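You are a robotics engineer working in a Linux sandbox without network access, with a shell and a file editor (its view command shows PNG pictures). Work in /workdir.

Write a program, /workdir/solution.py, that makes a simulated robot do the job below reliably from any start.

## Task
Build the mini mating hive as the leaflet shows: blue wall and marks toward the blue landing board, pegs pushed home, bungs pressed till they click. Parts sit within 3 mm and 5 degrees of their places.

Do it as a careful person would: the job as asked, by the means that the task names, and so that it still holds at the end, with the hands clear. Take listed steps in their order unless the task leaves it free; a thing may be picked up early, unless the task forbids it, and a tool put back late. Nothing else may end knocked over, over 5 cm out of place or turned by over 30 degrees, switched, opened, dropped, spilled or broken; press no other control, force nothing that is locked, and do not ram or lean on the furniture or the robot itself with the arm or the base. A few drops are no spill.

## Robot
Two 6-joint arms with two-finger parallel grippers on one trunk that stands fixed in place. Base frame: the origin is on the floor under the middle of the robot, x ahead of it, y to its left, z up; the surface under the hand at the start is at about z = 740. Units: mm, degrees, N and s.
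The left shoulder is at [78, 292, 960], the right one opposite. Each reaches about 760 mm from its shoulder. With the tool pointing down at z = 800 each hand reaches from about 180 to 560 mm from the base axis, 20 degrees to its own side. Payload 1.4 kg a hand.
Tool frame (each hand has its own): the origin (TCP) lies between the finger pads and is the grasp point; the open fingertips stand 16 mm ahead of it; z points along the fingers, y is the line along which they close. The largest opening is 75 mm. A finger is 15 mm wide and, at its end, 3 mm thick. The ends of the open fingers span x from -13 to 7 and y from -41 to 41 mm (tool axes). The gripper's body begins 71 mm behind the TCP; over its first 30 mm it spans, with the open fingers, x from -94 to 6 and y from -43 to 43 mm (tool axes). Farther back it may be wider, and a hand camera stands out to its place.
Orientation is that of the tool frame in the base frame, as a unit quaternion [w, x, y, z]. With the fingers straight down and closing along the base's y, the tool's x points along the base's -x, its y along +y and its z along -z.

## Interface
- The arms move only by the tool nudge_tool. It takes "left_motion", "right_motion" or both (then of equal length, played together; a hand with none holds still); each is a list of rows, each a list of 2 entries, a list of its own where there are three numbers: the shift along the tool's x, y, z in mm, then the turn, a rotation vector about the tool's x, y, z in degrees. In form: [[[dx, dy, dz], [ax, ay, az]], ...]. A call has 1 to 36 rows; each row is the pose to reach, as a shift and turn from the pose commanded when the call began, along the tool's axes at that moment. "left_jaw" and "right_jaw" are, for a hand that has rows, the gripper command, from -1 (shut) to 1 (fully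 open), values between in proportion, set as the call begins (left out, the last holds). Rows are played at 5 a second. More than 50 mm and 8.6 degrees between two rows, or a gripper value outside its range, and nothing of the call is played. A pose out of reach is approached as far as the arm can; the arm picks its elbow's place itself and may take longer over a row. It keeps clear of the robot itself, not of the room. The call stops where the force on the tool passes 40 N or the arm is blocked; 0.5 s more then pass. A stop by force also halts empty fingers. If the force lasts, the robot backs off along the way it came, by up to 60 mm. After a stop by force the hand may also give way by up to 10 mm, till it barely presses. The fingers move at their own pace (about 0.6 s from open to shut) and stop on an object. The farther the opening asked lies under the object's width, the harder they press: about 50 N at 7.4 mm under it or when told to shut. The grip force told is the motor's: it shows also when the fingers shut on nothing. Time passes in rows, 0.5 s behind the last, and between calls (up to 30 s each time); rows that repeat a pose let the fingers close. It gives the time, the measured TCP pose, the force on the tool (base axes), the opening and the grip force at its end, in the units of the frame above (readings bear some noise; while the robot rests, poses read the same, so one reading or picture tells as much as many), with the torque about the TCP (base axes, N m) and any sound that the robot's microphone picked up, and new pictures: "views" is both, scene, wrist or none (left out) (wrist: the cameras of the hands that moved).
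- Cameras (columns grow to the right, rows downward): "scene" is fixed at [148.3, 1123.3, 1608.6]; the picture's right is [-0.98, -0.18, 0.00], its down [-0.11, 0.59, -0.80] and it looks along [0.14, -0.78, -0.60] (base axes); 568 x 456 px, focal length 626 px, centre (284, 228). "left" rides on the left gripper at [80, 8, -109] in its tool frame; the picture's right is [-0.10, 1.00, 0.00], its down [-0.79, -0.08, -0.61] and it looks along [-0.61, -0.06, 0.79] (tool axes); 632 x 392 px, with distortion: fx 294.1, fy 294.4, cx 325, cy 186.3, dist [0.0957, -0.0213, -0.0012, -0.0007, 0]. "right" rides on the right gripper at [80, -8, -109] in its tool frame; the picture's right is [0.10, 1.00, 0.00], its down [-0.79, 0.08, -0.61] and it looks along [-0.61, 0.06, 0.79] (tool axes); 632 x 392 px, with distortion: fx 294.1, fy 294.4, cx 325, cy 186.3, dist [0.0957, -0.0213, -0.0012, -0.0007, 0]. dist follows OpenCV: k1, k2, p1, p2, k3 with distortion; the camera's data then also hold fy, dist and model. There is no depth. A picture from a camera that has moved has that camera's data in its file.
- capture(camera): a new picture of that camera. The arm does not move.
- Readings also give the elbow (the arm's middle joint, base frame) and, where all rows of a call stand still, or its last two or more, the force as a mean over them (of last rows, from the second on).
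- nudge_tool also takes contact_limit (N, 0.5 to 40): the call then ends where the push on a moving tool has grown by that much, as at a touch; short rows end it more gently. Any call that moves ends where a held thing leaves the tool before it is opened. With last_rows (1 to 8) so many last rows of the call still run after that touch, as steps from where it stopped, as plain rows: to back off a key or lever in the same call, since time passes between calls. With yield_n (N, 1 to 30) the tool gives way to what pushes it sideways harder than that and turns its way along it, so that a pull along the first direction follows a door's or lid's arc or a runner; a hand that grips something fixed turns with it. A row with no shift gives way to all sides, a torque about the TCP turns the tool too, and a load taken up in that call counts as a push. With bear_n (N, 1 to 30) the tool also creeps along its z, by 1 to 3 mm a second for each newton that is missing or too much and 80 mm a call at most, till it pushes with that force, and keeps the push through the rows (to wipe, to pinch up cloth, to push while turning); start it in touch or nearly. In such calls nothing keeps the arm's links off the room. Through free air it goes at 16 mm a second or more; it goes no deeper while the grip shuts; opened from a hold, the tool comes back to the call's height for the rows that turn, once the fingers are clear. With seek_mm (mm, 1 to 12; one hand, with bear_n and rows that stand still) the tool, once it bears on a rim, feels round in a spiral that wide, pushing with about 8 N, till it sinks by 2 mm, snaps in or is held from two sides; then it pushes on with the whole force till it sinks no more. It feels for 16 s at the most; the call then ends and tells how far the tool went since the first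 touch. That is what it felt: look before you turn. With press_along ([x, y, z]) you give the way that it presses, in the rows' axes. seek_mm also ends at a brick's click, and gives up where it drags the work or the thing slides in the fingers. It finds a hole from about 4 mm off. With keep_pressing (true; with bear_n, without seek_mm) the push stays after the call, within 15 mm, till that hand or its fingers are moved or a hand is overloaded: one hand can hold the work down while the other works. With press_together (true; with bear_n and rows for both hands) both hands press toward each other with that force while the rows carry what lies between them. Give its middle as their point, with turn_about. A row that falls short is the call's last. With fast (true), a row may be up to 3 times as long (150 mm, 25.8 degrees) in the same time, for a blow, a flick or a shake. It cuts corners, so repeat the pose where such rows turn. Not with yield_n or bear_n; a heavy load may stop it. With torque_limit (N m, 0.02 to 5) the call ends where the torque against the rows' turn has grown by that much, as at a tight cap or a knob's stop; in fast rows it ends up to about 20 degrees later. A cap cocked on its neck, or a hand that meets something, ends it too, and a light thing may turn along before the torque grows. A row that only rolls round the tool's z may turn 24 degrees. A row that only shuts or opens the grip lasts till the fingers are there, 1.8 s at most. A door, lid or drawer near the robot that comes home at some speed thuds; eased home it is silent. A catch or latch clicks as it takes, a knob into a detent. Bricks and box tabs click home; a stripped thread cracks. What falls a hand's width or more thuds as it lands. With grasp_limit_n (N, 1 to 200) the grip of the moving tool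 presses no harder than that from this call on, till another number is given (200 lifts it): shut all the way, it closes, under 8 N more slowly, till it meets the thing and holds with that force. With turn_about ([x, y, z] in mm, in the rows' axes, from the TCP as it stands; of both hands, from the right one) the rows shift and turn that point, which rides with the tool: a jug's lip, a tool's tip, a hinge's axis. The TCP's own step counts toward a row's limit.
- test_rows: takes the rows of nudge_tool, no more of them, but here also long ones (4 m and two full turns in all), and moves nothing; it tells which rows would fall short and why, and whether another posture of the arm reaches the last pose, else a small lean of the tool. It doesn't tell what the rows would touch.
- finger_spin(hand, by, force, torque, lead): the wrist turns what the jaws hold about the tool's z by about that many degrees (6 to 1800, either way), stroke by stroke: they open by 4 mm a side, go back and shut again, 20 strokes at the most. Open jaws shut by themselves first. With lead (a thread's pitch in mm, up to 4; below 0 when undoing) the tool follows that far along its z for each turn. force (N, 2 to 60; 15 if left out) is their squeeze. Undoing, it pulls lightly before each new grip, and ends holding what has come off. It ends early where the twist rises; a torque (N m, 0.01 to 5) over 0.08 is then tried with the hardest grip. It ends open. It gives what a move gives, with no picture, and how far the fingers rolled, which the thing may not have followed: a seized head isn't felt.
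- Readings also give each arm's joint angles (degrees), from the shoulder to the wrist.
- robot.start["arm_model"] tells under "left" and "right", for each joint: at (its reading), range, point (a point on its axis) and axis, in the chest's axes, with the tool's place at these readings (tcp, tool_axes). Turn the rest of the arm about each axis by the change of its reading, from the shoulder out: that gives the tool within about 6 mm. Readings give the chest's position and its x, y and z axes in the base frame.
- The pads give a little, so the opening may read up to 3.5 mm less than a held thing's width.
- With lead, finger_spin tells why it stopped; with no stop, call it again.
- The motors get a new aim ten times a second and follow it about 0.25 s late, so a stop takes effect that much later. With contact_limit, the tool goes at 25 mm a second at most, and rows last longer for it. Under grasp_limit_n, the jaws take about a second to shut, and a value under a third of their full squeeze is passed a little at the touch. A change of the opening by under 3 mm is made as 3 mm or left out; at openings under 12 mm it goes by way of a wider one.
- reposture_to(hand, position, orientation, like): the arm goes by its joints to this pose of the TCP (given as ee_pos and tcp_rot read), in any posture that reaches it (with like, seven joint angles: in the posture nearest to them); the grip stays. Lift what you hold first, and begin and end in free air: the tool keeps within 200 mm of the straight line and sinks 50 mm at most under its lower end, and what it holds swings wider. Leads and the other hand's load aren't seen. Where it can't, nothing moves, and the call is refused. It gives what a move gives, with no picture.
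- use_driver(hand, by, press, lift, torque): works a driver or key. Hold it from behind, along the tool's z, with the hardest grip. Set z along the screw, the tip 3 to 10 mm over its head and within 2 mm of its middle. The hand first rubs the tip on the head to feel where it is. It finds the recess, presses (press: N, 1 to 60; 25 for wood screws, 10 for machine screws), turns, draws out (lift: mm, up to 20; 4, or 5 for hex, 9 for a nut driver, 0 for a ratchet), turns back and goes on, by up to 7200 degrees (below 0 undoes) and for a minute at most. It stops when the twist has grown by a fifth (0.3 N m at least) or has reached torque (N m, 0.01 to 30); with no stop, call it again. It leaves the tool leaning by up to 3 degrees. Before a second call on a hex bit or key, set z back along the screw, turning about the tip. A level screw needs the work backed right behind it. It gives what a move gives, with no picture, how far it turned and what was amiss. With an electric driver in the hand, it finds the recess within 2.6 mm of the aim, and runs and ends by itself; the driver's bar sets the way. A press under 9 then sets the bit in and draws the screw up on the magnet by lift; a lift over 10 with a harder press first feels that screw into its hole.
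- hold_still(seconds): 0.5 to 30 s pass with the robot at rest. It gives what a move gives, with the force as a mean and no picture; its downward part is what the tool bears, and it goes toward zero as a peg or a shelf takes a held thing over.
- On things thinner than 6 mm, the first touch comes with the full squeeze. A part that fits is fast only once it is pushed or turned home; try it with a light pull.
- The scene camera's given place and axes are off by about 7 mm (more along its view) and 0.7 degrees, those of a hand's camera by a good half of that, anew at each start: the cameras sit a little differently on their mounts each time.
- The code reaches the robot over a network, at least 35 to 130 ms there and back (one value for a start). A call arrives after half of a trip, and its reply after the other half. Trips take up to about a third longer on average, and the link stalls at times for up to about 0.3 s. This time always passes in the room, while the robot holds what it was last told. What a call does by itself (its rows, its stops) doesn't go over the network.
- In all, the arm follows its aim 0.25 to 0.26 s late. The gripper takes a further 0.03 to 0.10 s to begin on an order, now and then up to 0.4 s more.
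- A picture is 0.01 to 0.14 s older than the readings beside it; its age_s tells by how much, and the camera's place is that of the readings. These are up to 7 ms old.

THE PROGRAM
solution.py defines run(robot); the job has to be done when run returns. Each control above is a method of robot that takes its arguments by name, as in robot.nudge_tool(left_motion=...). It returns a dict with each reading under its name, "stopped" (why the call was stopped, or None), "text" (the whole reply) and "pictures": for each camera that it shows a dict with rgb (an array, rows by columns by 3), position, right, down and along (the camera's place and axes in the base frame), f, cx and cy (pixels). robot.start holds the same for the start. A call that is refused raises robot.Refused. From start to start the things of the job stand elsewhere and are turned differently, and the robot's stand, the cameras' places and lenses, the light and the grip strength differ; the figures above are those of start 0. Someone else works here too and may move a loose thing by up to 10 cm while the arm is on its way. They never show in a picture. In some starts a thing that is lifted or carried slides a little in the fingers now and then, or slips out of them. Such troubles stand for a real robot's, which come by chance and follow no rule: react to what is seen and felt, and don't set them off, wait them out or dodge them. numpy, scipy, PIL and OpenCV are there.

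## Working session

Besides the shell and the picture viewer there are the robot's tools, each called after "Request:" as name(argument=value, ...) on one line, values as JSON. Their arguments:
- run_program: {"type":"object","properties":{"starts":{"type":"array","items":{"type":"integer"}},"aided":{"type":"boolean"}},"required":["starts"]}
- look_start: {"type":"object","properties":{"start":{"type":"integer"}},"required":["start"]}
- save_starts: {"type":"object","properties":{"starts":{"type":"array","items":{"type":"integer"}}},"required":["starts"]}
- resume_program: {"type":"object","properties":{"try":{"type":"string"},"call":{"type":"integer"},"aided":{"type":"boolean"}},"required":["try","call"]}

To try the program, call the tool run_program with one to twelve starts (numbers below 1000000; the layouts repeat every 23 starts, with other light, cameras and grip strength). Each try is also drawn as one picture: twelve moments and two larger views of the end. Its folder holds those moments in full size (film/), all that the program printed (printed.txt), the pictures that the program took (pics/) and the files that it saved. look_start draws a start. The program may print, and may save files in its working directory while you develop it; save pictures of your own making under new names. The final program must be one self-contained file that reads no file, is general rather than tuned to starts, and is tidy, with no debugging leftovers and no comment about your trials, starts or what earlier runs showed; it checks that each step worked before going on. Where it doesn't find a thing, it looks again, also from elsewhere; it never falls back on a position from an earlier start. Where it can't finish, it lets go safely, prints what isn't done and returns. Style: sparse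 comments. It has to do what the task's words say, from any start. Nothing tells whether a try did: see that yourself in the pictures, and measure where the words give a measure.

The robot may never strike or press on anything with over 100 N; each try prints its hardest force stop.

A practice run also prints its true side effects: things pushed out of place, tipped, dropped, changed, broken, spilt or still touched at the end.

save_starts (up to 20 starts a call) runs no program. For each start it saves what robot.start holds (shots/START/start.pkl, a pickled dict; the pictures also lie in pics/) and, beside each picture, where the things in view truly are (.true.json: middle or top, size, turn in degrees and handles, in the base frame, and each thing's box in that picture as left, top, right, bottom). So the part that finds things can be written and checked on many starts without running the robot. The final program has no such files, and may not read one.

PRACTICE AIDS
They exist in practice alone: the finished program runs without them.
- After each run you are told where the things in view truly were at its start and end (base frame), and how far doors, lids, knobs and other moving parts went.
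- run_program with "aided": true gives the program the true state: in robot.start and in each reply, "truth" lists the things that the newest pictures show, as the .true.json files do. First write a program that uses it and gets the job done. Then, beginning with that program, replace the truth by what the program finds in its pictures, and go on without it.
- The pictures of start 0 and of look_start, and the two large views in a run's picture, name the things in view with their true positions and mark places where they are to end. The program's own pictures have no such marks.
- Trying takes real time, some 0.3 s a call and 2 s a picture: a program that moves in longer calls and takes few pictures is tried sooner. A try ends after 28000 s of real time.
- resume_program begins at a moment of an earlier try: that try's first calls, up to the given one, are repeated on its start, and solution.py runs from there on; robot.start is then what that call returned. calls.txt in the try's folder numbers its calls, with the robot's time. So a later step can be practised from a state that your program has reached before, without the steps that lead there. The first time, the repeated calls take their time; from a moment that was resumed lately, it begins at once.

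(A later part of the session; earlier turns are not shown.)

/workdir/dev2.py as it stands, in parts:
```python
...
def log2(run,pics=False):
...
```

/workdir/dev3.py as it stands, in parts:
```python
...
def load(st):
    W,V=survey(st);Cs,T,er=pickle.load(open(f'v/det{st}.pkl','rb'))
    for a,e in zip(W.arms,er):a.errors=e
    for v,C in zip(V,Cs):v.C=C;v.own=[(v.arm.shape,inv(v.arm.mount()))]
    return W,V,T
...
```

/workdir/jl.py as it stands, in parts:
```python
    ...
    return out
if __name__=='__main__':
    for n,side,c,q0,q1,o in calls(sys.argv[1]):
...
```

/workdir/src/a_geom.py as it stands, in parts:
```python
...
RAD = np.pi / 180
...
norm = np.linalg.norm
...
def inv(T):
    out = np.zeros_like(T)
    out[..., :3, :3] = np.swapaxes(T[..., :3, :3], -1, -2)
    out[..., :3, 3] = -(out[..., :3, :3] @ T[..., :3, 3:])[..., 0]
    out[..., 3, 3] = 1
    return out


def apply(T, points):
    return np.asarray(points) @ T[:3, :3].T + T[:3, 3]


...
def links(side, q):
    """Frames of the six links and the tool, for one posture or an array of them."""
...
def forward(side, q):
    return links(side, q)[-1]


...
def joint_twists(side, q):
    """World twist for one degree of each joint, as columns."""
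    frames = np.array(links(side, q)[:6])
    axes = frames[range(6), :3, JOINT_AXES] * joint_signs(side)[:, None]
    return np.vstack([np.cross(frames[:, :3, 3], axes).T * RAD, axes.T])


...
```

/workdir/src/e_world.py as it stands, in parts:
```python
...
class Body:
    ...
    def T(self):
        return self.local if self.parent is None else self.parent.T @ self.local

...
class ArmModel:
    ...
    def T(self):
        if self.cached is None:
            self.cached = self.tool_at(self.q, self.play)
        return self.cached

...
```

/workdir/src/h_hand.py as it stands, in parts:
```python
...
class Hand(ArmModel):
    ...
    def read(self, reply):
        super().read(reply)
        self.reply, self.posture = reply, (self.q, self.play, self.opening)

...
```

```bash
cd /workdir && cat > an2.py <<'E'
import pickle,numpy as np
np.set_printoptions(linewidth=200,suppress=True,precision=2)
D=pickle.load(open('v/D.pk','rb'));sag=np.array([0,-.2,-.25,0,0,0])
K=[d for d in D if d['kind']==4]
for m in (2,4,6,9):
  for lo,hi in((.3,.55),(.55,.8),(.8,1)):
    E=np.array([(d['q1']-d['c'][-1]+sag)*(1 if m%2 else -1) for d in K if d['m']==m and lo<=d['par'][2]<hi]);print(m,lo,len(E),E.mean(0),E.std(0))
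print('by final amplitude')
for lo,hi in((.5,1),(1,1.3),(1.3,1.6),(1.6,2),(2,2.5),(2.5,3.5)):
    E=np.array([(d['q1']-d['c'][-1]+sag)*(1 if d['m']%2 else -1) for d in K if lo<=d['par'][1]*d['par'][2]<hi]);print(lo,len(E),E.mean(0),E.std(0))
K=[d for d in D if d['kind']==3]
print('ramps')
for j in (0,3,4,5):
  for lo,hi in((0,.15),(.15,.3),(.3,.6),(.6,2)):
    E=np.array([((d['q1']-d['q0'])[j]-d['par'][j])*np.sign(d['par'][j]) for d in K if lo<=abs(d['par'][j])<hi]);print(j,lo,len(E),E.mean().round(2),E.std().round(2))
E
python3 an2.py
```

```text
2 0.3 30 [-0.03 -0.    0.01  0.05 -0.07 -0.13] [0.14 0.04 0.07 0.22 0.17 0.17]
2 0.55 47 [ 0.01  0.    0.04 -0.   -0.03  0.01] [0.13 0.06 0.08 0.25 0.15 0.19]
2 0.8 23 [ 0.07 -0.01  0.03  0.1   0.08  0.11] [0.16 0.03 0.12 0.24 0.17 0.14]
4 0.3 48 [-0.01 -0.02  0.04 -0.04 -0.08 -0.05] [0.13 0.07 0.1  0.23 0.13 0.13]
4 0.55 33 [ 0.04 -0.01  0.05 -0.11 -0.01  0.06] [0.11 0.07 0.23 0.3  0.14 0.16]
4 0.8 27 [0.16 0.01 0.01 0.1  0.2  0.28] [0.12 0.05 0.12 0.22 0.12 0.12]
6 0.3 33 [ 0.01 -0.    0.03 -0.06 -0.04 -0.04] [0.13 0.05 0.12 0.2  0.16 0.19]
6 0.55 31 [0.   0.02 0.01 0.01 0.03 0.05] [0.15 0.06 0.1  0.25 0.13 0.15]
6 0.8 28 [0.06 0.01 0.02 0.08 0.09 0.18] [0.12 0.05 0.09 0.22 0.16 0.18]
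9 0.3 36 [ 0.02  0.01  0.02  0.02  0.07 -0.04] [0.13 0.07 0.16 0.2  0.11 0.17]
9 0.55 39 [ 0.03  0.02 -0.02  0.07  0.12  0.09] [0.11 0.07 0.11 0.24 0.14 0.11]
9 0.8 35 [ 0.06 -0.   -0.07  0.04  0.17  0.08] [0.12 0.07 0.17 0.17 0.14 0.12]
by final amplitude
0.5 50 [-0.01  0.01  0.02  0.02 -0.03 -0.08] [0.15 0.06 0.11 0.25 0.19 0.2 ]
1 73 [ 0.01 -0.    0.04 -0.03 -0.03 -0.03] [0.14 0.06 0.12 0.23 0.15 0.15]
1.3 65 [ 0.   -0.01  0.02 -0.   -0.01  0.01] [0.12 0.06 0.09 0.26 0.14 0.15]
1.6 104 [ 0.04  0.01 -0.    0.01  0.01  0.03] [0.13 0.07 0.12 0.23 0.15 0.16]
2 66 [ 0.04 -0.    0.02  0.02  0.1   0.13] [0.14 0.06 0.2  0.24 0.12 0.13]
2.5 52 [ 0.1   0.01 -0.    0.11  0.23  0.21] [0.13 0.04 0.11 0.21 0.12 0.16]
ramps
0 0 48 0.16 0.1
0 0.15 40 0.08 0.12
0 0.3 80 0.07 0.12
0 0.6 42 0.06 0.16
3 0 45 0.07 0.11
3 0.15 52 -0.0 0.17
3 0.3 65 -0.12 0.18
3 0.6 48 -0.23 0.23
4 0 48 0.15 0.12
4 0.15 45 0.08 0.14
4 0.3 62 0.03 0.16
4 0.6 55 -0.04 0.17
5 0 56 0.12 0.14
5 0.15 49 0.12 0.19
5 0.3 53 0.02 0.2
5 0.6 52 -0.05 0.17
```

```bash
cd /workdir && cat > an3.py <<'E'
import pickle,numpy as np
np.set_printoptions(linewidth=200,suppress=True,precision=2)
D=pickle.load(open('v/D.pk','rb'));sag=np.array([0,-.2,-.25,0,0,0])
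b={}
for d in D:
    k=(d['run'],d['side']);b[k]=b.get(k,0)+(d['kind']==-1);d['blk']=k+(b[k],)
pickle.dump(D,open('v/D.pk','wb'))
B=sorted({d['blk'] for d in D})
R=[]
for k in B:
    K=[d for d in D if d['blk']==k and d['kind']==4]
    if len(K)<4:continue
    E=np.array([(d['q1']-d['c'][-1]+sag) for d in K]);R+=list((E-E.mean(0))*np.sqrt(len(E)/(len(E)-1)))
    K3=[d for d in D if d['blk']==k and d['kind'] in(3,)]
    band=[np.round([(d['c'][-1]-d['q1'])[j] for d in K3 if abs(d['par'][j])>.25],2) for j in(3,)]
    if k[0]=='017_start3':print(k[1:],K[0]['q1'].round(),len(E),E.mean(0)[[0,3,4,5]],E.std(0)[[0,3,4,5]],band)
print(np.std(R,0))
E
python3 an3.py
```

```text
(-1, 1) [ -4.  17.  91.  51.  91. -14.] 12 [ 0.02 -0.07  0.01  0.09] [0.13 0.25 0.15 0.23] [array([ 1.13, -0.91, -0.8 ,  1.08,  1.29, -0.73])]
(-1, 2) [-14.   4. 108.  68.  90.  50.] 4 [ 0.06 -0.09  0.05 -0.02] [0.1  0.09 0.14 0.25] [array([ 0.69, -0.73])]
(-1, 4) [-20.  34.  67.  70.  90. -49.] 9 [ 0.   -0.06 -0.1   0.06] [0.08 0.13 0.1  0.15] [array([0.95])]
(-1, 6) [ 18.  12. 103.  64.  90. -67.] 9 [-0.02 -0.15  0.03  0.05] [0.1  0.16 0.21 0.24] [array([-0.47, -0.59,  1.04])]
(-1, 7) [-13.  26.  86.  67.  91. -11.] 9 [ 0.03 -0.12 -0.01  0.09] [0.15 0.19 0.09 0.19] [array([ 1.06,  0.83,  0.84, -0.68])]
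(-1, 8) [ 17.   1. 112.  67.  90. -47.] 4 [-0.02 -0.05 -0.1  -0.1 ] [0.15 0.14 0.07 0.16] [array([-0.52,  1.  ,  0.85, -0.5 ,  1.05])]
(-1, 9) [ -6.   2. 112.  66.  91. -40.] 7 [ 0.12 -0.07  0.09  0.14] [0.09 0.12 0.13 0.13] [array([ 1.  , -0.87])]
(1, 1) [ 9. 42. 59. 65. 90. 44.] 12 [0.02 0.1  0.05 0.05] [0.07 0.25 0.17 0.11] [array([ 0.54,  0.61,  0.95, -1.02,  1.07])]
(1, 2) [  6.  47.  51.  72.  90. -60.] 4 [ 0.05 -0.09 -0.02 -0.05] [0.12 0.19 0.11 0.27] [array([0.98])]
(1, 4) [  6.   6. 111.  63.  90.  66.] 9 [0.11 0.   0.03 0.06] [0.15 0.21 0.09 0.15] [array([0.81, 1.05, 0.75, 0.86])]
(1, 6) [-12.  26.  83.  55.  92. -53.] 9 [ 0.05  0.23 -0.03  0.14] [0.12 0.35 0.15 0.11] [array([ 0.92, -1.29, -0.94, -1.1 ])]
(1, 7) [ 9. 19. 92. 69. 90. 27.] 9 [0.17 0.03 0.15 0.15] [0.05 0.26 0.21 0.11] [array([-1.05,  0.68])]
(1, 8) [ 20.   8. 105.  66.  90.  23.] 4 [ 0.06  0.29  0.1  -0.03] [0.08 0.09 0.19 0.18] [array([0.55, 0.54])]
(1, 9) [-17.  32.  73.  54.  91. -30.] 7 [0.04 0.03 0.19 0.14] [0.07 0.18 0.06 0.09] [array([ 0.56, -1.56])]
[0.13 0.05 0.11 0.23 0.16 0.18]
```

```bash
cd /workdir && cat > an4.py <<'E'
exec(open('src/a_geom.py').read())
import pickle
np.set_printoptions(linewidth=200,suppress=True,precision=2)
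D=pickle.load(open('v/D.pk','rb'));sag=np.array([0,-.2,-.25,0,0,0])
def fr(side,q):return np.array([.5,.0036*norm(links(side,q)[4][:2,3]-[60,300*side]),1.1,.7,.8,.8])
K=[d for d in D if d['kind']==0]
for d in K:
    c=d['c'];d['b']=fr(d['side'],d['q0']);d['step']=(c[-2]-c[2] if d['nn']>1 else 0)
    # recover the goal
    lastlead=c[-2]-sag-d['q0'] # = (g-q0)+lead
    if d['par'][1]==0:d['g']=c[-1]-sag
    else:
        d['g']=None
for j in (1,2,3):
  print('joint',j+1)
  for n in (1,2,3,5):
    out=[]
    for lo,hi in((0,.5),(.5,1),(1,2),(2,4),(4,20)):
        E=np.array([((d['q1']-d['c'][-2]+sag)[j]*np.sign((d['g']-d['q0'])[j])/d['b'][j]+1)*d['b'][j] for d in K if d['g'] is not None and d['nn']==n and lo<=abs(d['g']-d['q0'])[j]<hi])
        out.append(f"{len(E):3d} {E.mean():5.2f} {E.std():4.2f}" if len(E) else ' '*14)
    print(n,' | '.join(out))
K=[d for d in D if d['kind']==1]
for s in((1,1),(1,-1),(-1,1),(-1,-1)):
  for m in (2,4,6,9):
    E=np.array([(d['q1']-d['c'][-1]+sag)*d['par'][1][1]*(1 if m%2 else -1) for d in K if d['m']==m and (d['par'][1][2]*d['par'][1][1],d['par'][1][3]*d['par'][1][1])==s]);print(s,m,len(E),E.mean(0)[1:4],E.std(0)[1:4])
E
python3 an4.py
```

```text
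joint 2
1  49 -0.07 0.63 |  39 -0.44 0.24 |  31 -0.51 0.30 |   6 -0.71 0.34 |               
2  44 -0.06 0.15 |  36 -0.26 0.20 |  40 -0.32 0.23 |   5 -0.39 0.27 |   1 -0.55 0.00
3  52  0.01 0.43 |  43 -0.17 0.22 |  30 -0.23 0.24 |   3 -0.54 0.29 |               
5  48  0.32 0.88 |  30 -0.15 0.15 |  29 -0.18 0.17 |   4 -0.56 0.40 |               
joint 3
1  17 -0.14 0.20 |  16 -0.34 0.22 |  38 -0.56 0.33 |  31 -0.44 0.46 |  23 -0.48 0.44
2  12  0.15 0.22 |  24 -0.05 0.21 |  31 -0.18 0.34 |  39 -0.30 0.36 |  20 -0.23 0.36
3  24  0.11 0.21 |  11 -0.09 0.18 |  38 -0.11 0.40 |  42 -0.24 0.43 |  13 -0.12 0.23
5  14  0.39 0.46 |  16 -0.06 0.23 |  34  0.03 0.33 |  36 -0.09 0.34 |  11 -0.33 0.62
joint 4
1  27 -0.11 0.33 |  17 -0.47 0.14 |  21 -0.67 0.26 |  45 -0.89 0.28 |  15 -0.98 0.25
2  16 -0.13 0.10 |  22 -0.38 0.24 |  32 -0.56 0.21 |  41 -0.61 0.20 |  15 -0.81 0.21
3  20 -0.03 0.21 |  27 -0.23 0.22 |  24 -0.43 0.20 |  42 -0.60 0.28 |  15 -0.57 0.22
5  19 -0.10 0.19 |   8 -0.25 0.25 |  40 -0.32 0.22 |  34 -0.44 0.19 |  10 -0.64 0.37
(1, 1) 2 46 [-0.14  0.2   0.06] [0.42 0.77 0.53]
(1, 1) 4 44 [-0.04  0.18  0.02] [0.52 0.73 0.55]
(1, 1) 6 41 [0.01 0.29 0.05] [0.42 0.71 0.46]
(1, 1) 9 54 [ 0.16  0.27 -0.  ] [0.4  0.66 0.39]
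(1, -1) 2 43 [-0.06  0.29 -0.13] [0.47 0.9  0.67]
(1, -1) 4 36 [ 0.03  0.35 -0.13] [0.53 0.78 0.63]
(1, -1) 6 48 [ 0.15  0.12 -0.01] [0.54 0.54 0.36]
(1, -1) 9 49 [ 0.2   0.11 -0.04] [0.48 0.89 0.44]
(-1, 1) 2 43 [-0.09 -0.04 -0.02] [0.47 0.57 0.55]
(-1, 1) 4 39 [ 0.05 -0.18  0.24] [0.4  0.53 0.42]
(-1, 1) 6 41 [ 0.06 -0.22  0.13] [0.37 0.55 0.44]
(-1, 1) 9 54 [ 0.22 -0.16  0.11] [0.38 0.44 0.34]
(-1, -1) 2 38 [-0.08 -0.14 -0.15] [0.41 0.61 0.49]
(-1, -1) 4 37 [-0.1  -0.12 -0.03] [0.48 0.48 0.44]
(-1, -1) 6 38 [ 0.12 -0.26  0.04] [0.39 0.48 0.36]
(-1, -1) 9 37 [ 0.16 -0.17 -0.09] [0.29 0.51 0.37]
```

```bash
cd /workdir && cat > dyn.py <<'E'
exec(open('src/a_geom.py').read())
import pickle,sys,time
np.set_printoptions(linewidth=200,suppress=True,precision=2)
DT=.01
def geom(side,q):
    """unit mass matrices and gravity torques of 4 point masses (m, rad)"""
    F=links(side,q);pts=[(1,[0,0,132]),(2,[122,0,54]),(3,[0,0,-40]),(5,[0,0,-70])]
    tw=joint_twists(side,q);Ms=[];G=[]
    for k,p in pts:
        x=apply(F[k],p);J=(tw[:3]/RAD+np.cross(tw[3:].T,x).T)/1000;J[:,k+1:]=0;Ms.append(J.T@J);G.append(J[2]*9.81)
    return np.array(Ms),np.array(G)
def aims(c,n):
    """command at simulation steps; c has the start first"""
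    t=np.arange(n)*DT;r=np.minimum(t/.2,len(c)-1)
    return np.array([np.interp(r,np.arange(len(c)),c[:,j]) for j in range(6)]).T
P0=dict(kp=[80,80,80,10,10,10],tau=[.07,.07,.07,.15,.15,.15],arm=[.03,.03,.03,.003,.003,.003],mass=[1.3,.9,.8,.8],b0=[.4,.4,.4,.7,.7,.7],bl=[.2,.2],stat=[1.2,1.2],vs=[2.,2.],sag=[.03,.03,.03],lp=[.05],late=[.15],lag=[1.])
def simulate(p,C,q0,Ms,G,ends,mult=1,trace=False):
    N=len(q0);kp=np.array(p['kp']);M=np.einsum('k,nkij->nij',p['mass'],Ms)+np.diag(p['arm']);g=np.einsum('k,nki->ni',p['mass'],G)/RAD
    kd=kp*p['tau'];A=M+np.diag(kd*DT+kp*DT*DT/2);d=np.einsum('nii->ni',A).T.copy();A=np.ascontiguousarray(A.transpose(1,2,0));M=np.ascontiguousarray(M.transpose(1,2,0))
    two=lambda k:np.repeat(p[k],3)[:,None]
    f=((np.array(p['b0'])*kp+np.repeat(p['bl'],3)*abs(g))*mult).T*DT;bias=(-g*np.r_[0,p['sag'],0,0]).T
    q=q0.T.copy();v=np.zeros((6,N));c=C[0].copy();out=np.zeros((6,N));kp=kp[:,None];tr=[];a=1-np.exp(-DT/p['lp'][0]);st=two('stat')-1;vs=two('vs')
    e=ends-p['late'][0]/DT
    for k in range(len(C)):
        dc=a*(C[k]-c);c+=dc
        b=(M*v).sum(1)+DT*(kp*(c-q)+bias+(1-p['lag'][0])*kd[:,None]*dc/DT);lim=f*(1+st*np.exp(-(v/vs)**2))
        for it in range(2):
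            for j in range(6):
                r=b[j]-(A[j]*v).sum(0)+d[j]*v[j];v[j]=(r-np.clip(r,-lim[j],lim[j]))/d[j]
        q+=v*DT;out+=v*DT*np.clip(e-k,0,1)
        if trace:tr.append(q.T.copy())
    return np.array(tr) if trace else out.T+q0
def prepare(D):
    n=max(len(d['c'])-1 for d in D)*20+45;gs=[geom(d['side'],(d['q0']+d['q1'])/2) for d in D]
    return np.ascontiguousarray(np.array([aims(d['c'],n) for d in D]).transpose(1,2,0)),np.array([d['q0'] for d in D]),np.array([g[0] for g in gs]),np.array([g[1] for g in gs]),np.array([(len(d['c'])-1)*20+50 for d in D])
if __name__=='__main__':
    D=[d for d in pickle.load(open('v/D.pk','rb')) if d['kind']>=0 and len(d['c'])<=8];X=prepare(D);Y=np.array([d['q1'] for d in D]);print(len(D))
    arms=sorted({d['blk'][:2] for d in D});ai=np.array([arms.index(d['blk'][:2]) for d in D])
    keys=list(P0);sizes=np.cumsum([len(P0[k]) for k in keys])[:-1];x0=np.log(np.concatenate([P0[k] for k in keys]));x=x0.copy();mult=np.ones((6,6));off=np.zeros((6,6))
    un=lambda x:dict(zip(keys,np.split(np.exp(x),sizes)))
    res=lambda x,m:(simulate(un(x),*X,m[ai])+off[ai]-Y)
    for it in range(14):
        r=res(x,mult);print(it,r.std(0),1.48*np.median(abs(r),0),flush=True)
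        w=1/np.sqrt(.15**2+r**2).ravel();h=.06*(-1)**it
        J=np.array([(res(x+h*np.eye(len(x))[k],mult)-r).ravel()/h for k in range(len(x))]).T
        Jm=[(res(x,mult*np.exp(h*np.eye(6)[j]))-r)/h for j in range(6)]
        J=np.c_[J,np.array([(Jm[j]*(ai==a)[:,None]).ravel() for a in range(6) for j in range(6)]).T,np.array([(np.eye(6)[j]*(ai==a)[:,None]).ravel() for a in range(6) for j in range(6)]).T]
        z=np.r_[x-x0,np.log(mult).ravel(),off.ravel()];pr=np.r_[np.full(len(x),3.),np.full(36,40.),np.full(36,100.)];pr[1]=1e4
        Jw=J*w[:,None];dx=-np.linalg.solve(Jw.T@Jw+np.diag(pr+30),Jw.T@(w*r.ravel())+pr*z)
        x=x+dx[:len(x)];mult=mult*np.exp(dx[len(x):len(x)+36].reshape(6,6));off=off+dx[-36:].reshape(6,6)
    for k,v in un(x).items():print(k,v.round(3).tolist())
    print(mult);print(off);r=res(x,mult);pickle.dump((un(x),mult,off,r,D),open('v/dyn.pk','wb'))
    for k in range(5):print(k,r[[d['kind']==k for d in D]].std(0))
E
time python3 dyn.py
```

```text
1812
0 [0.19 0.27 0.41 0.31 0.15 0.18] [0.17 0.15 0.23 0.25 0.15 0.16]
1 [0.17 0.24 0.39 0.26 0.11 0.14] [0.15 0.15 0.2  0.21 0.1  0.13]
2 [0.15 0.22 0.39 0.24 0.1  0.13] [0.14 0.14 0.19 0.19 0.09 0.12]
3 [0.14 0.21 0.38 0.23 0.1  0.13] [0.13 0.14 0.18 0.18 0.09 0.12]
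4 [0.14 0.2  0.38 0.22 0.1  0.13] [0.13 0.13 0.18 0.18 0.09 0.12]
5 [0.13 0.2  0.38 0.22 0.1  0.13] [0.12 0.13 0.18 0.18 0.09 0.12]
6 [0.13 0.19 0.38 0.22 0.1  0.13] [0.12 0.12 0.18 0.17 0.09 0.12]
7 [0.13 0.19 0.38 0.22 0.1  0.13] [0.12 0.12 0.17 0.17 0.09 0.12]
8 [0.13 0.19 0.38 0.22 0.1  0.13] [0.12 0.12 0.17 0.17 0.09 0.12]
9 [0.13 0.19 0.38 0.22 0.1  0.13] [0.12 0.12 0.17 0.17 0.09 0.12]
10 [0.13 0.19 0.38 0.22 0.1  0.13] [0.12 0.12 0.17 0.17 0.09 0.12]
11 [0.13 0.19 0.38 0.22 0.1  0.13] [0.12 0.12 0.17 0.17 0.09 0.12]
12 [0.13 0.19 0.38 0.22 0.1  0.13] [0.12 0.12 0.17 0.17 0.09 0.12]
13 [0.13 0.19 0.38 0.22 0.1  0.13] [0.12 0.12 0.17 0.17 0.09 0.12]
kp [34.998, 79.733, 91.679, 39.32, 9.129, 9.878]
tau [0.193, 0.094, 0.078, 0.193, 0.186, 0.183]
arm [0.034, 0.049, 0.069, 0.003, 0.003, 0.003]
mass [1.315, 1.065, 2.887, 1.053]
b0 [0.406, 0.13, 0.301, 0.779, 0.801, 0.777]
bl [0.105, 0.081]
stat [1.039, 0.882]
vs [2.299, 1.17]
sag [0.018, 0.028, 0.017]
lp [0.087]
late [0.139]
lag [0.924]
[[1.06 1.05 0.92 1.09 1.04 0.88]
 [1.15 0.93 0.91 0.89 0.99 0.93]
 [0.87 1.   0.98 0.94 0.93 1.23]
 [0.94 0.96 0.97 1.04 1.23 0.89]
 [1.01 1.   1.   0.98 0.98 1.18]
 [1.01 1.06 1.02 1.02 0.88 0.96]]
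[[-0.05 -0.02 -0.   -0.02 -0.01 -0.02]
 [-0.08 -0.01 -0.02 -0.03 -0.01 -0.07]
 [ 0.    0.01  0.02 -0.13 -0.04  0.02]
 [ 0.05 -0.02 -0.01  0.02  0.    0.07]
 [-0.02  0.01 -0.09  0.11 -0.06 -0.02]
 [-0.07 -0.    0.04 -0.07 -0.01 -0.05]]
0 [0.13 0.18 0.34 0.21 0.11 0.13]
1 [0.15 0.3  0.62 0.33 0.1  0.15]
2 [0.13 0.16 0.31 0.14 0.08 0.09]
3 [0.11 0.06 0.22 0.18 0.13 0.15]
4 [0.12 0.05 0.15 0.16 0.08 0.1 ]
real	0m40.562s
user	0m41.979s
sys	0m0.151s
```

```bash
cd /workdir && cat > an5.py <<'E'
import pickle,numpy as np,cv2
np.set_printoptions(linewidth=200,suppress=True,precision=2)
p,mult,off,r,D=pickle.load(open('v/dyn.pk','rb'))
from collections import defaultdict
G=defaultdict(list)
for k,d in enumerate(D):G[d['blk']].append(k)
for j in range(6):
    pairs=[(abs(D[a]['q1'][j]-D[b]['q1'][j]),abs(D[a]['n']-D[b]['n']),r[a,j]*r[b,j],np.sign(D[a]['q1'][j]-D[a]['q0'][j])*np.sign(D[b]['q1'][j]-D[b]['q0'][j])) for g in G.values() for a in g for b in g if a<b];P=np.array(pairs)
    v=r[:,j].var()
    for s in(1,-1):print(j,s,'by dq',np.array([P[(P[:,0]>=lo)&(P[:,0]<hi)&(P[:,3]==s),2].mean()/v for lo,hi in zip([0,.05,.1,.2,.3,.5,.8,1.2],[.05,.1,.2,.3,.5,.8,1.2,5])]),'by dn',np.array([P[(P[:,1]>=lo)&(P[:,1]<hi)&(P[:,3]==s),2].mean()/v for lo,hi in zip([1,2,3,5,10,20],[2,3,5,10,20,50])]))
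for k in np.argsort(-abs(r[:,2]))[:14]:
    d=D[k];print(d['blk'],d['n'],d['kind'],d['q1'].round(),'res',r[k,1:4],'mv',(d['q1']-d['q0'])[1:4],'c3',(d['c'][:,2]-d['q0'][2]).round(1))
E
python3 an5.py
```

```text
0 1 by dq [0.06 0.07 0.12 0.07 0.1  0.13 0.13 0.17] by dn [0.2  0.13 0.11 0.09 0.11 0.12]
0 -1 by dq [ 0.15  0.05  0.04 -0.    0.05  0.04  0.   -0.05] by dn [ 0.09 -0.   -0.01  0.02  0.03  0.03]
1 1 by dq [0.05 0.23 0.14 0.26 0.14 0.22 0.19 0.22] by dn [0.26 0.2  0.18 0.17 0.17 0.21]
1 -1 by dq [ 0.11 -0.02  0.2   0.1   0.09  0.09 -0.04 -0.27] by dn [ 0.18  0.03 -0.05 -0.   -0.05 -0.05]
2 1 by dq [0.17 0.16 0.13 0.12 0.27 0.21 0.26 0.25] by dn [0.68 0.16 0.36 0.31 0.2  0.27]
2 -1 by dq [ 0.13  0.01  0.09 -0.06  0.14  0.1   0.1   0.08] by dn [ 0.21  0.32  0.14  0.08 -0.04  0.  ]
3 1 by dq [-0.01  0.13  0.02  0.06  0.18  0.08  0.09  0.13] by dn [0.18 0.05 0.14 0.09 0.13 0.09]
3 -1 by dq [ 0.13  0.09  0.24  0.07 -0.01  0.08  0.    0.07] by dn [0.23 0.15 0.05 0.1  0.02 0.03]
4 1 by dq [0.21 0.18 0.21 0.16 0.17 0.18 0.13 0.3 ] by dn [0.17 0.14 0.15 0.23 0.18 0.17]
4 -1 by dq [0.17 0.16 0.03 0.13 0.08 0.01 0.11 0.04] by dn [0.02 0.04 0.12 0.11 0.1  0.07]
5 1 by dq [0.1  0.16 0.13 0.15 0.14 0.06 0.08 0.1 ] by dn [0.16 0.18 0.11 0.1  0.08 0.12]
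5 -1 by dq [ 0.15  0.05  0.1   0.08  0.06  0.05  0.04 -0.04] by dn [0.11 0.08 0.06 0.04 0.03 0.05]
('017_start5', 1, 4) 171 1 [ -9.  49.  44.  60.  92. -46.] res [ 0.11  2.86 -0.95] mv [ 0.6 -5.8  3.4] c3 [-0.3  1.2 -6.2 -0.9 -5.7 -1.5 -5.1 -3.4]
('017_start5', 1, 4) 174 1 [-10.  49.  48.  58.  91. -48.] res [-1.12  2.49 -0.65] mv [ 0.1  4.8 -1.4] c3 [-0.5  6.9  4.  10.5  4.3  7.3]
('017_start5', 1, 4) 172 3 [ -8.  49.  43.  60.  92. -46.] res [-0.    2.37  0.03] mv [ 0.  -1.4 -0.1] c3 [ 2.4 -0.4 -0.4]
('017_start5', -1, 6) 242 1 [ 20.  42.  53.  75.  91. -47.] res [-0.26  2.33 -0.38] mv [ 0.1 -2.3 -0.1] c3 [ 1.4  3.3 -2.9  3.2 -2.6  0.2]
('017_start5', 1, 4) 168 1 [-10.  48.  50.  55.  92. -47.] res [-0.65  2.21 -0.37] mv [ 0.6 -2.7  0.6] c3 [-0.3  2.4 -3.2  2.3 -3.1 -0.4]
('017_start5', -1, 6) 269 1 [ 19.  42.  56.  73.  90. -48.] res [-0.09  2.21 -0.88] mv [ 0.2 -2.8  1. ] c3 [ 0.5  1.9 -2.9  1.5 -2.8 -0.7]
('017_start3', 1, 2) 53 1 [  6.  47.  50.  72.  91. -60.] res [ 1.87 -2.11  1.85] mv [-1.1  2.3 -2.6] c3 [-0.9  3.3 -3.1  2.8 -2.5  2.2 -2.  -0. ]
('017_start5', -1, 7) 279 1 [ 7. 39. 62. 78. 90.  7.] res [-0.13  2.09 -0.63] mv [ 1.1 -0.8 -0.5] c3 [ 0.1  3.7 -1.4  4.2 -1.2  1.5]
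('017_start10', 1, 8) 326 1 [11. 50. 45. 59. 89. 37.] res [ 0.11  2.   -0.06] mv [ 0.2 -2.4 -0.4] c3 [ 0.4  1.9 -3.   0.8 -2.3 -0.9]
('017_start10', 1, 8) 330 1 [12. 49. 48. 59. 89. 37.] res [ 0.88 -1.88  1.04] mv [-0.9 -2.6  1.7] c3 [ 0.4 -5.6 -2.1 -8.  -2.1 -8.  -2.1 -5.1]
('017_start3', 1, 9) 366 1 [-18.  32.  72.  53.  91. -30.] res [-0.14  1.85 -0.54] mv [-0.4  0.2 -0.9] c3 [-0.2  4.5 -1.1  5.4 -0.8  2.2]
('017_start3', 1, 5) 184 1 [-19.  43.  51.  73.  90.   3.] res [ 0.87 -1.63  0.55] mv [ 0.8 -8.3  6.1] c3 [ -0.2  -8.3  -7.9 -12.7  -8.7 -11.9  -9.5 -10.5]
('017_start5', 1, 4) 175 0 [-10.  49.  52.  56.  91. -47.] res [-0.42  1.59 -0.87] mv [-0.1  3.9 -2.5] c3 [2.5 0.4 6.3 6.3]
('017_start10', 1, 8) 328 0 [11. 52. 40. 64. 89. 37.] res [ 0.95 -1.5   0.44] mv [ 2.  -4.   5.2] c3 [ 0.8 -0.2 -2.7 -3.8 -4.9 -6.  -7.1 -5.7]
```

```bash
cd /workdir && cat > an6.py <<'E'
exec(open('src/a_geom.py').read())
import pickle
np.set_printoptions(linewidth=200,suppress=True,precision=2)
p,mult,off,r,D=pickle.load(open('v/dyn.pk','rb'))
R=np.array([norm(links(d['side'],d['q0'])[4][:2,3]-[60,300*d['side']]) for d in D]);kind=np.array([d['kind'] for d in D])
for lo,hi in((200,300),(300,380),(380,450),(450,520),(520,600)):
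  for k in(0,1,3,4):
    s=(R>=lo)&(R<hi)&(kind==k);print(lo,k,s.sum(),r[s].std(0),'c',np.corrcoef(r[s].T)[[0,0,1,2,1],[4,5,2,3,3]])
s=kind==3
for k in np.flatnonzero(s)[:30]:
    d=D[k];print(d['blk'][1:],d['n'],d['nn'],'d',d['par'][[0,3,4,5]],'err',(d['c'][-1]-d['q1'])[[0,3,4,5]],'res',r[k,[0,3,4,5]],round(d['t'],1))
E
python3 an6.py; sed -n 1,6p runs/017_start3/calls.txt | cut -c1-300; python3 - <<'E'
import os;os.chdir('/workdir')
exec(open('dev2.py').read())
L=log2('017_start3');print(L[5]['text']);print(L[5].keys())
E
```

```text
200 0 156 [0.14 0.14 0.17 0.14 0.11 0.14] c [ 0.18  0.55 -0.48 -0.57  0.22]
200 1 80 [0.16 0.2  0.27 0.21 0.07 0.16] c [ 0.1   0.69 -0.41 -0.42 -0.28]
200 3 36 [0.12 0.05 0.07 0.14 0.12 0.14] c [ 0.24  0.46 -0.21  0.02  0.13]
200 4 46 [0.13 0.03 0.05 0.13 0.08 0.12] c [ 0.    0.6  -0.09 -0.52 -0.02]
300 0 224 [0.12 0.15 0.24 0.16 0.1  0.13] c [ 0.2   0.53 -0.51 -0.68  0.35]
300 1 91 [0.16 0.24 0.38 0.25 0.09 0.15] c [ 0.06  0.73 -0.6  -0.49 -0.  ]
300 3 69 [0.11 0.06 0.06 0.16 0.13 0.16] c [ 0.57  0.53 -0.39 -0.12  0.32]
300 4 64 [0.11 0.06 0.06 0.12 0.07 0.1 ] c [-0.04  0.51 -0.14 -0.07  0.08]
380 0 237 [0.12 0.16 0.31 0.19 0.1  0.12] c [ 0.32  0.38 -0.62 -0.71  0.44]
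380 1 106 [0.15 0.25 0.63 0.31 0.12 0.14] c [ 0.37  0.68 -0.66 -0.73  0.34]
380 3 72 [0.11 0.05 0.11 0.2  0.13 0.14] c [ 0.43  0.44 -0.15 -0.22  0.06]
380 4 72 [0.12 0.05 0.08 0.16 0.09 0.08] c [ 0.31  0.5  -0.59 -0.2   0.21]
450 0 105 [0.12 0.29 0.63 0.35 0.12 0.12] c [ 0.24  0.2  -0.74 -0.76  0.65]
450 1 49 [0.14 0.53 1.15 0.57 0.09 0.15] c [ 0.28  0.72 -0.69 -0.79  0.73]
450 3 33 [0.11 0.06 0.5  0.22 0.16 0.13] c [ 0.23  0.45 -0.07 -0.17  0.14]
450 4 26 [0.1  0.08 0.38 0.25 0.08 0.07] c [ 0.27  0.21 -0.38 -0.58  0.1 ]
520 0 0 [nan nan nan nan nan nan] c [nan nan nan nan nan]
520 1 0 [nan nan nan nan nan nan] c [nan nan nan nan nan]
520 3 0 [nan nan nan nan nan nan] c [nan nan nan nan nan]
520 4 0 [nan nan nan nan nan nan] c [nan nan nan nan nan]
(1, 1) 7 1 d [ 0.21  0.4  -0.45 -0.09] err [ 0.4   0.54 -1.06 -0.75] res [ 0.03 -0.28 -0.08 -0.04] 13.6
(-1, 1) 7 1 d [-0.46  0.52  0.48 -0.49] err [-0.26  1.13  1.04 -0.78] res [0.16 0.15 0.22 0.18] 13.6
(1, 1) 14 3 d [ 0.35  0.89 -0.13 -0.76] err [ 0.34  0.61 -0.84 -0.66] res [ 0.   -0.24  0.05  0.1 ] 26.0
(-1, 1) 14 3 d [-0.32 -0.14  0.24  0.17] err [-0.2  -0.43  1.    0.97] res [0.17 0.17 0.28 0.14] 26.0
(1, 1) 20 5 d [-0.46  0.71  0.82  0.09] err [-0.33  0.95  0.81  0.69] res [ 0.11  0.16 -0.11  0.15] 39.6
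(-1, 1) 20 5 d [ 0.21 -0.92 -0.36  0.03] err [ 0.37 -0.91 -0.6   0.73] res [ 0.01 -0.21  0.04 -0.08] 39.6
(1, 1) 25 1 d [ 0.61 -0.47  0.06 -0.87] err [ 0.39 -1.02  0.67 -0.87] res [-0.04 -0.11 -0.2   0.01] 47.7
(-1, 1) 25 1 d [ 0.16 -0.37  0.14  0.79] err [ 0.47 -0.8   0.82  1.09] res [ 0.09 -0.09  0.07  0.09] 47.7
(1, 1) 38 3 d [-0.67  0.03 -0.9  -0.18] err [-0.57  0.71 -1.3  -0.65] res [-0.14  0.02 -0.31  0.04] 72.6
(-1, 1) 38 3 d [-0.75  0.5   0.39  0.37] err [-0.15  1.08  1.04  1.11] res [0.22 0.17 0.32 0.25] 72.6
(1, 1) 43 5 d [0.16 0.71 0.29 0.34] err [0.38 1.07 0.91 0.66] res [0.03 0.27 0.03 0.1 ] 80.7
(-1, 1) 43 5 d [ 0.45  0.68 -0.29  0.23] err [ 0.38  1.29 -0.53  0.66] res [ 0.01  0.39  0.1  -0.18] 80.7
(1, 1) 45 1 d [-0.39 -0.03 -0.95  0.38] err [-0.51 -0.69 -1.16  0.53] res [-0.02  0.12 -0.06 -0.12] 83.5
(-1, 1) 45 1 d [-0.12 -0.72  0.12  0.54] err [-0.3  -0.73  0.87  0.88] res [ 0.09  0.06  0.14 -0.07] 83.5
(1, 2) 64 2 d [-0.23 -0.12  0.66  0.11] err [-0.44 -0.89  1.07  0.35] res [-0.01 -0.08  0.1  -0.22] 123.9
(-1, 2) 64 2 d [ 0.49 -0.22 -0.27  1.  ] err [ 0.51 -0.68 -0.71  0.97] res [ 0.12 -0.14 -0.06 -0.02] 123.9
(1, 2) 77 2 d [ 0.22  0.22 -0.33  0.27] err [ 0.18  0.88 -0.92  0.48] res [-0.17  0.13  0.   -0.11] 146.1
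(-1, 2) 77 2 d [ 0.67  0.38  0.32 -0.71] err [ 0.31  0.69  0.59 -0.86] res [-0.1  -0.15 -0.17  0.11] 146.1
(1, 2) 84 3 d [-0.51  0.43 -0.11 -1.56] err [-0.45  0.98 -0.87 -0.86] res [-0.03  0.2   0.   -0.02] 158.9
(-1, 2) 84 3 d [ 0.19 -0.37 -0.13 -0.13] err [ 0.43 -0.73 -0.6  -0.66] res [ 0.05 -0.17  0.02  0.21] 158.9
(1, 3) 100 3 d [-0.78  0.02  0.44 -0.3 ] err [-0.49  0.61  0.93 -0.6 ] res [-0.04 -0.08  0.03  0.11] 191.1
(-1, 3) 100 3 d [ 0.29  0.76  1.1  -0.79] err [ 0.2   0.76  0.56 -1.01] res [-0.17 -0.1  -0.27 -0.06] 191.1
(1, 3) 112 2 d [-0.48  0.18 -0.16  0.16] err [-0.47  0.64 -0.67  0.66] res [-0.02 -0.08  0.23  0.1 ] 210.9
(-1, 3) 112 2 d [ 1.01  0.28 -0.17 -0.78] err [ 0.38  0.64 -0.42 -0.94] res [-0.03 -0.18  0.21  0.04] 210.9
(1, 3) 119 5 d [ 0.28  0.26  1.42 -0.01] err [ 0.39  0.83  0.88 -0.77] res [ 0.03  0.12 -0.1  -0.1 ] 223.9
(-1, 3) 119 5 d [ 0.31 -0.25  0.63  0.64] err [ 0.38 -0.66  0.76  1.12] res [ 0.01 -0.13  0.03  0.25] 223.9
(1, 3) 124 5 d [ 0.13 -0.33 -0.32  0.83] err [ 0.2  -0.86 -0.82  0.74] res [-0.15 -0.12  0.07  0.14] 231.1
(-1, 3) 124 5 d [-0.52  0.08 -0.28  0.26] err [-0.39  0.83 -0.52  1.01] res [-0.02  0.05  0.11  0.18] 231.1
(1, 3) 133 1 d [ 0.74  0.19  0.07 -0.07] err [ 0.46  0.68  0.76 -0.49] res [ 0.04 -0.06 -0.1   0.22] 247.8
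(-1, 3) 133 1 d [ 0.58  0.02 -0.08  0.06] err [ 0.34  0.68 -0.52  0.69] res [-0.1  -0.11  0.12 -0.15] 247.8
1 4.2 s nudge_tool
2 6.3 s nudge_tool
3 8.0 s nudge_tool
4 9.4 s nudge_tool
5 10.8 s nudge_tool
6 12.6 s nudge_tool
t: 10.8
left_ee_pos: [533.5, 205.8, 933.4]
left_tcp_rot: [0.116, -0.307, 0.942, -0.065]
left_wrist_force: [2.4, -0.4, 0.3]
left_ft_torque: [0.05, 0.0, 0.0]
left_gripper_width: 75.2
left_gripper_force: 0.1
left_joint angles: [7.3, 42.3, 0.0, 57.5, 64.9, 88.9, 43.5]
left_elbow: [256.0, 275.2, 1155.3]
right_ee_pos: [457.9, -338.3, 954.3]
right_tcp_rot: [0.184, -0.084, 0.979, -0.035]
right_wrist_force: [-2.6, -0.4, -0.9]
right_ft_torque: [0.01, 0.03, 0.04]
right_gripper_width: 75.2
right_gripper_force: 0.0
right_joint angles: [-3.6, 17.4, 0.0, 90.6, 50.4, 90.8, -13.6]
right_elbow: [159.0, -305.8, 1211.9]
left joints allow a turn about the tool's z of: [170.0, -70.0]
right joints allow a turn about the tool's z of: [130.0, -100.0]
chest position: [0.1, -0.1, 960.0]
chest axes: [[1.0, 0.0, 0.0], [0.0, 1.0, 0.0], [0.0, 0.0, 1.0]]
dict_keys(['stopped', 'text', 't', 'left_ee_pos', 'left_tcp_rot', 'left_wrist_force', 'left_ft_torque', 'left_gripper_width', 'left_gripper_force', 'left_joint angles', 'left_elbow', 'right_ee_pos', 'right_tcp_rot', 'right_wrist_force', 'right_ft_torque', 'right_gripper_width', 'right_gripper_force', 'right_joint angles', 'right_elbow', "left joints allow a turn about the tool's z of", "right joints allow a turn about the tool's z of", 'chest position', 'chest axes', 'truth', 'pictures', 'n', 'call', 'kw'])
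numpy/_core/_methods.py:222: RuntimeWarning: Degrees of freedom <= 0 for slice
  ret = _var(a, axis=axis, dtype=dtype, out=out, ddof=ddof,
numpy/_core/_methods.py:180: RuntimeWarning: invalid value encountered in divide
  arrmean = um.true_divide(arrmean, div, out=arrmean,
numpy/_core/_methods.py:211: RuntimeWarning: invalid value encountered in divide
  ret = um.true_divide(
numpy/lib/_function_base_impl.py:571: RuntimeWarning: Mean of empty slice.
  avg = a.mean(axis, **keepdims_kw)
numpy/_core/_methods.py:136: RuntimeWarning: invalid value encountered in divide
  ret = um.true_divide(
numpy/lib/_function_base_impl.py:3057: RuntimeWarning: Degrees of freedom <= 0 for slice
  c = cov(x, y, rowvar, dtype=dtype)
numpy/lib/_function_base_impl.py:2914: RuntimeWarning: divide by zero encountered in divide
  c *= np.true_divide(1, fact)
numpy/lib/_function_base_impl.py:2914: RuntimeWarning: invalid value encountered in multiply
  c *= np.true_divide(1, fact)
```

```bash
cd /workdir && cat > an7.py <<'E'
exec(open('dev2.py').read())
np.set_printoptions(linewidth=200,suppress=True,precision=2)
D=pickle.load(open('v/D.pk','rb'));L={r:{o['n']:o for o in log2(r)} for r in {d['run'] for d in D}}
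for d in D:
    o=L[d['run']][d['n']];nm='left' if d['side']==1 else 'right';w=np.r_[o[nm+'_wrist_force'],o[nm+'_ft_torque']];d['w']=w
    tw=joint_twists(d['side'],d['q1']);p=d['T'][:3,3];J=np.vstack([(tw[:3]/RAD+np.cross(tw[3:].T,p).T)/1000,tw[3:]]);d['J']=J;d['tau']=J.T@w;d['e']=d['c'][-1]-d['q1']
pickle.dump(D,open('v/D.pk','wb'))
E=np.array([d['e'] for d in D]);T=np.array([d['tau'] for d in D]);k=np.array([d['kind'] for d in D])
for j in range(6):
    A=np.c_[E,np.ones(len(E))];x=np.linalg.lstsq(A,T[:,j],rcond=None)[0];print(j,(x/RAD).round(1),'res',(T[:,j]-A@x).std().round(3),T[:,j].std().round(3))
for d in D[:60]:
    if d['side']==1:print(d['n'],d['kind'],d['e'],d['tau'],d['w'])
E
python3 an7.py
```

```text
0 [-20.8  -0.5  -0.2  -0.8  -0.2   0.8   0.2] res 0.206 0.225
1 [  1.2   0.4 -23.9   1.    1.7  -0.1   2.6] res 0.349 0.437
2 [  1.2  25.6 -37.9   0.1   2.5  -1.    3.5] res 0.577 0.8
3 [  1.   28.9 -20.7  -2.6   1.6  -1.2   2.3] res 0.417 0.592
4 [10.   0.1  0.4  0.4 -3.5  1.3  0. ] res 0.096 0.107
5 [-1.9  0.2 -0.5 -0.2  0.2 -3.2  0.1] res 0.075 0.08
1 -1 [-0.43  1.46 -1.43 -0.75 -0.86  0.51] [ 0.58  0.59  1.65  1.52 -0.1  -0.22] [-6.    0.1  -0.9   0.06  0.05 -0.05]
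2 1 [ 0.14 -0.97  0.75 -0.14 -0.21  0.38] [-0.18  0.04 -0.98 -1.19  0.07  0.08] [ 4.9  -0.5  -0.3   0.   -0.02 -0.06]
3 1 [ 0.05 -0.49  0.08 -0.36 -0.06  0.08] [-0.21  0.98  1.01  0.55  0.14 -0.07] [-1.9   0.8  -2.    0.    0.01  0.02]
4 0 [-0.12 -1.08  0.33 -0.61 -0.16 -0.18] [-0.21 -0.91 -1.62 -1.24  0.03  0.15] [ 5.   -0.6   1.7   0.03  0.01  0.  ]
5 0 [-0.02 -0.52 -0.21  0.36 -0.06 -0.06] [-0.04 -0.2  -0.62 -0.59  0.04  0.06] [ 2.4  -0.4   0.3   0.05  0.    0.  ]
6 0 [ 0.19 -0.99  0.34  0.18  0.07  0.03] [-0.38 -0.28 -0.89 -0.86  0.1   0.07] [ 3.6   0.1   0.5   0.    0.01 -0.02]
7 3 [ 0.4  -0.34 -0.12  0.54 -1.06 -0.75] [ 0.08  0.61  0.93  0.66  0.1  -0.1 ] [-2.9   0.4  -1.4   0.07 -0.09  0.02]
8 1 [ 0.04 -0.7   0.79 -0.96  0.07  0.17] [-0.26 -0.49 -0.85 -0.66  0.06  0.11] [ 2.6  -0.1   0.9   0.01 -0.01  0.04]
9 2 [-0.28 -0.3  -0.2  -0.24 -0.14  0.01] [ 0.19  0.47  1.08  0.91  0.01 -0.15] [-3.9   0.5  -0.9   0.02 -0.06 -0.02]
10 4 [ 0.04 -0.15 -0.22 -0.16 -0.06  0.01] [-0.3  -0.19 -0.42 -0.34  0.08  0.02] [ 1.6   0.3   0.4   0.    0.04 -0.01]
11 0 [-0.25  1.54 -1.08  0.94 -1.   -0.56] [ 0.    0.71  1.64  1.44  0.12 -0.19] [-6.1   1.1  -1.6   0.05 -0.11  0.03]
12 0 [ 0.17 -1.09  0.26 -0.84 -0.13  0.39] [-0.67 -0.91 -1.9  -1.55  0.15  0.15] [ 6.5   0.1   1.7   0.    0.04 -0.02]
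13 4 [ 0.09 -0.25 -0.22 -0.06 -0.13 -0.04] [ 0.18 -0.03 -0.23 -0.22 -0.06  0.04] [ 1.   -0.6   0.1   0.02  0.04  0.  ]
14 3 [ 0.34 -0.28 -0.22  0.61 -0.84 -0.66] [-0.06  0.81  1.21  0.82  0.13 -0.09] [-3.4   0.8  -1.7   0.04 -0.06  0.05]
15 4 [-0.03 -0.18 -0.24 -0.22  0.09  0.05] [-0.11  0.37  0.17 -0.03  0.04  0.03] [ 0.3   0.1  -0.8  -0.01  0.02  0.03]
16 4 [-0.13 -0.22 -0.23 -0.3  -0.17 -0.03] [-0.22 -0.46 -0.92 -0.73  0.03  0.1 ] [ 3.1  -0.2   0.9   0.    0.04  0.01]
17 4 [ 0.06 -0.23 -0.11  0.29 -0.21  0.05] [ 0.11  0.22  0.25  0.13 -0.04 -0.01] [-0.6  -0.1  -0.5  -0.02 -0.02  0.  ]
18 1 [-0.22  0.91 -2.23  0.66 -0.43 -0.06] [ 0.2   1.49  2.03  1.29  0.05 -0.18] [-5.1   0.6  -3.    0.01 -0.04  0.  ]
19 2 [-0.11 -0.15 -0.25 -0.47 -0.29 -0.3 ] [-0.01 -0.76 -0.95 -0.55 -0.06  0.12] [ 2.2  -0.5   1.6   0.    0.04  0.03]
20 3 [-0.33 -0.21 -0.21  0.95  0.81  0.69] [ 0.07 -0.14 -0.44 -0.42 -0.06  0.  ] [ 1.5  -0.3   0.1  -0.04 -0.04 -0.06]
21 1 [-0.3  -0.38 -0.12 -0.26 -0.48 -0.24] [ 0.68  0.5   0.69  0.49 -0.21 -0.04] [-2.   -1.   -1.   -0.01  0.02 -0.02]
22 0 [ 0.03 -0.91  0.05 -0.6  -0.19 -0.03] [-0.24 -0.74 -1.51 -1.2   0.05  0.17] [ 5.1  -0.6   1.5   0.04  0.07  0.02]
23 1 [ 0.14  0.62 -1.31  0.71 -0.19 -0.03] [-0.12  0.7   1.38  1.12  0.12 -0.17] [-4.5   1.2  -1.5   0.01 -0.04  0.  ]
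24 0 [ 0.01 -0.16  0.73 -0.84 -0.29 -0.05] [ 0.42 -1.22 -1.5  -0.89 -0.25  0.15] [ 3.5  -1.6   2.7   0.    0.08 -0.02]
25 3 [ 0.39 -0.23 -0.21 -1.02  0.67 -0.87] [ 0.07  0.92  1.47  1.1  -0.01 -0.09] [-4.2   0.7  -1.8  -0.05  0.03  0.04]
26 0 [-0.29  1.68 -1.45 -0.56 -1.   -0.31] [ 0.29  0.68  1.73  1.58  0.01 -0.12] [-6.2   0.4  -1.    0.08  0.05  0.08]
27 4 [-0.   -0.11 -0.23 -0.31 -0.07 -0.07] [ 0.1   0.41  0.72  0.56  0.02 -0.07] [-2.3   0.2  -0.8   0.02 -0.02  0.01]
28 4 [-0.18 -0.23 -0.12 -0.09 -0.41 -0.25] [ 0.48  0.8   1.35  1.04 -0.11 -0.08] [-4.2  -0.3  -1.5   0.01  0.    0.03]
29 1 [ 0.02 -0.48  0.59 -0.67 -0.57 -0.02] [ 0.11 -0.1  -0.4  -0.38 -0.06  0.04] [ 1.7  -0.5   0.2  -0.01  0.05 -0.03]
30 1 [ 0.06 -0.63  0.54  0.31 -0.18 -0.  ] [-0.2   0.39  0.29  0.1   0.09  0.  ] [-0.2   0.4  -0.8   0.    0.01  0.03]
```

```bash
cd /workdir && cat > an8.py <<'E'
exec(open('src/a_geom.py').read())
import pickle
np.set_printoptions(linewidth=200,suppress=True,precision=2)
D=pickle.load(open('v/D.pk','rb'))
F=np.array([d['w'][:3] for d in D]);E=np.array([d['e'] for d in D])
for name,G in (('pinv',[np.linalg.pinv(d['J'][:3].T) for d in D]),('full',[np.linalg.inv(d['J'].T)[:3] for d in D]),('3j',[np.c_[np.linalg.inv(d['J'][:3,:3].T),np.zeros((3,3))] for d in D])):
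    G=np.array(G);A=np.concatenate([G*E[:,None,:]*RAD,G[:,:,1:4]],2).reshape(-1,9);x=np.linalg.lstsq(A,F.ravel(),rcond=None)[0];r=(F.ravel()-A@x).reshape(-1,3);print(name,x,r.std(0),F.std(0))
    if name=='pinv':R,GG=r,G
K=np.array([80,80,80,10,10,10]);G=GG
for kk in (60,80,100,130):
  K=np.array([kk,kk,kk,20,10,10]);dx=[]
  for d,g in zip(D,G):
    S=-g*K@np.linalg.inv(d['J'])[:,:3]/1000;dx.append(np.linalg.solve(S,d['w'][:3]+g@(K*(d['e']-[0,-.2,-.25,0,0,0])*RAD)))
  dx=np.array(dx);k=np.array([d['kind'] for d in D]);print(kk,[dx[k==i].std(0) for i in range(-1,5)])
  if kk==80:DX=dx
last=np.array([forward(d['side'],d['c'][-1])[:3,3]-forward(d['side'],d['c'][-2])[:3,3] for d in D]);s=norm(last,axis=1)
for lo,hi in((0,.01),(.01,.5),(.5,1),(1,2),(2,5),(5,15),(15,100)):
    m=(s>=lo)&(s<hi)
    if m.any():print(lo,m.sum(),DX[m].std(0),((DX[m]*last[m]).sum(1)/(s[m]+1e-9)).mean().round(2))
print(np.histogram(DX[:,1],np.arange(-4,4.1,.5))[0])
a=DX[::2];print('auto',[np.corrcoef(a[:-k,1],a[k:,1])[0,1].round(2) for k in(1,2,3,5)],'cross',np.corrcoef(DX[::2,1],DX[1::2,1])[0,1])
E
python3 an8.py
```

```text
pinv [-26.24 -20.64 -79.05  -5.85   0.68  -9.87   0.25  -0.38   0.25] [1.96 0.7  0.95] [2.45 0.84 1.13]
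full [-20.73 -24.04  -7.56  -3.35  -2.08  -2.58   0.28   0.31   0.25] [1.86 0.68 0.95] [2.45 0.84 1.13]
3j [-20.1  -16.82 -22.35  -0.     0.     0.     0.06   0.03   0.  ] [1.88 0.69 1.32] [2.45 0.84 1.13]
60 [array([ 2.17,  2.62, 15.59]), array([1.67, 1.88, 9.8 ]), array([1.61, 1.8 , 5.61]), array([1.5 , 1.78, 6.32]), array([1.46, 2.03, 4.66]), array([1.17, 1.74, 4.27])]
80 [array([ 2.59,  2.44, 12.73]), array([1.74, 1.72, 8.24]), array([1.43, 1.52, 4.53]), array([1.38, 1.49, 5.42]), array([1.11, 1.99, 3.5 ]), array([0.84, 1.41, 3.21])]
100 [array([ 3.19,  2.46, 11.02]), array([1.98, 1.7 , 7.41]), array([1.42, 1.39, 3.97]), array([1.46, 1.36, 5.  ]), array([0.95, 2.04, 2.82]), array([0.68, 1.24, 2.59])]
130 [array([3.77, 2.54, 9.46]), array([2.24, 1.72, 6.73]), array([1.45, 1.3 , 3.53]), array([1.59, 1.27, 4.72]), array([0.83, 2.15, 2.2 ]), array([0.55, 1.1 , 2.02])]
0 232 [ 2.63  2.25 12.47] 0.0
0.01 30 [1.25 1.41 5.29] -0.83
0.5 66 [1.51 1.92 6.07] -1.07
1 108 [1.57 1.95 6.14] -1.52
2 326 [1.07 1.61 4.5 ] -0.12
5 972 [1.09 1.42 4.42] 0.8
15 696 [1.5 1.6 5.4] -1.21
[ 11  34  47  94 162 168 286 323 311 324 241 156  90  62  33  29]
auto [np.float64(0.13), np.float64(0.11), np.float64(0.07), np.float64(0.05)] cross 0.007649360139995438
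```

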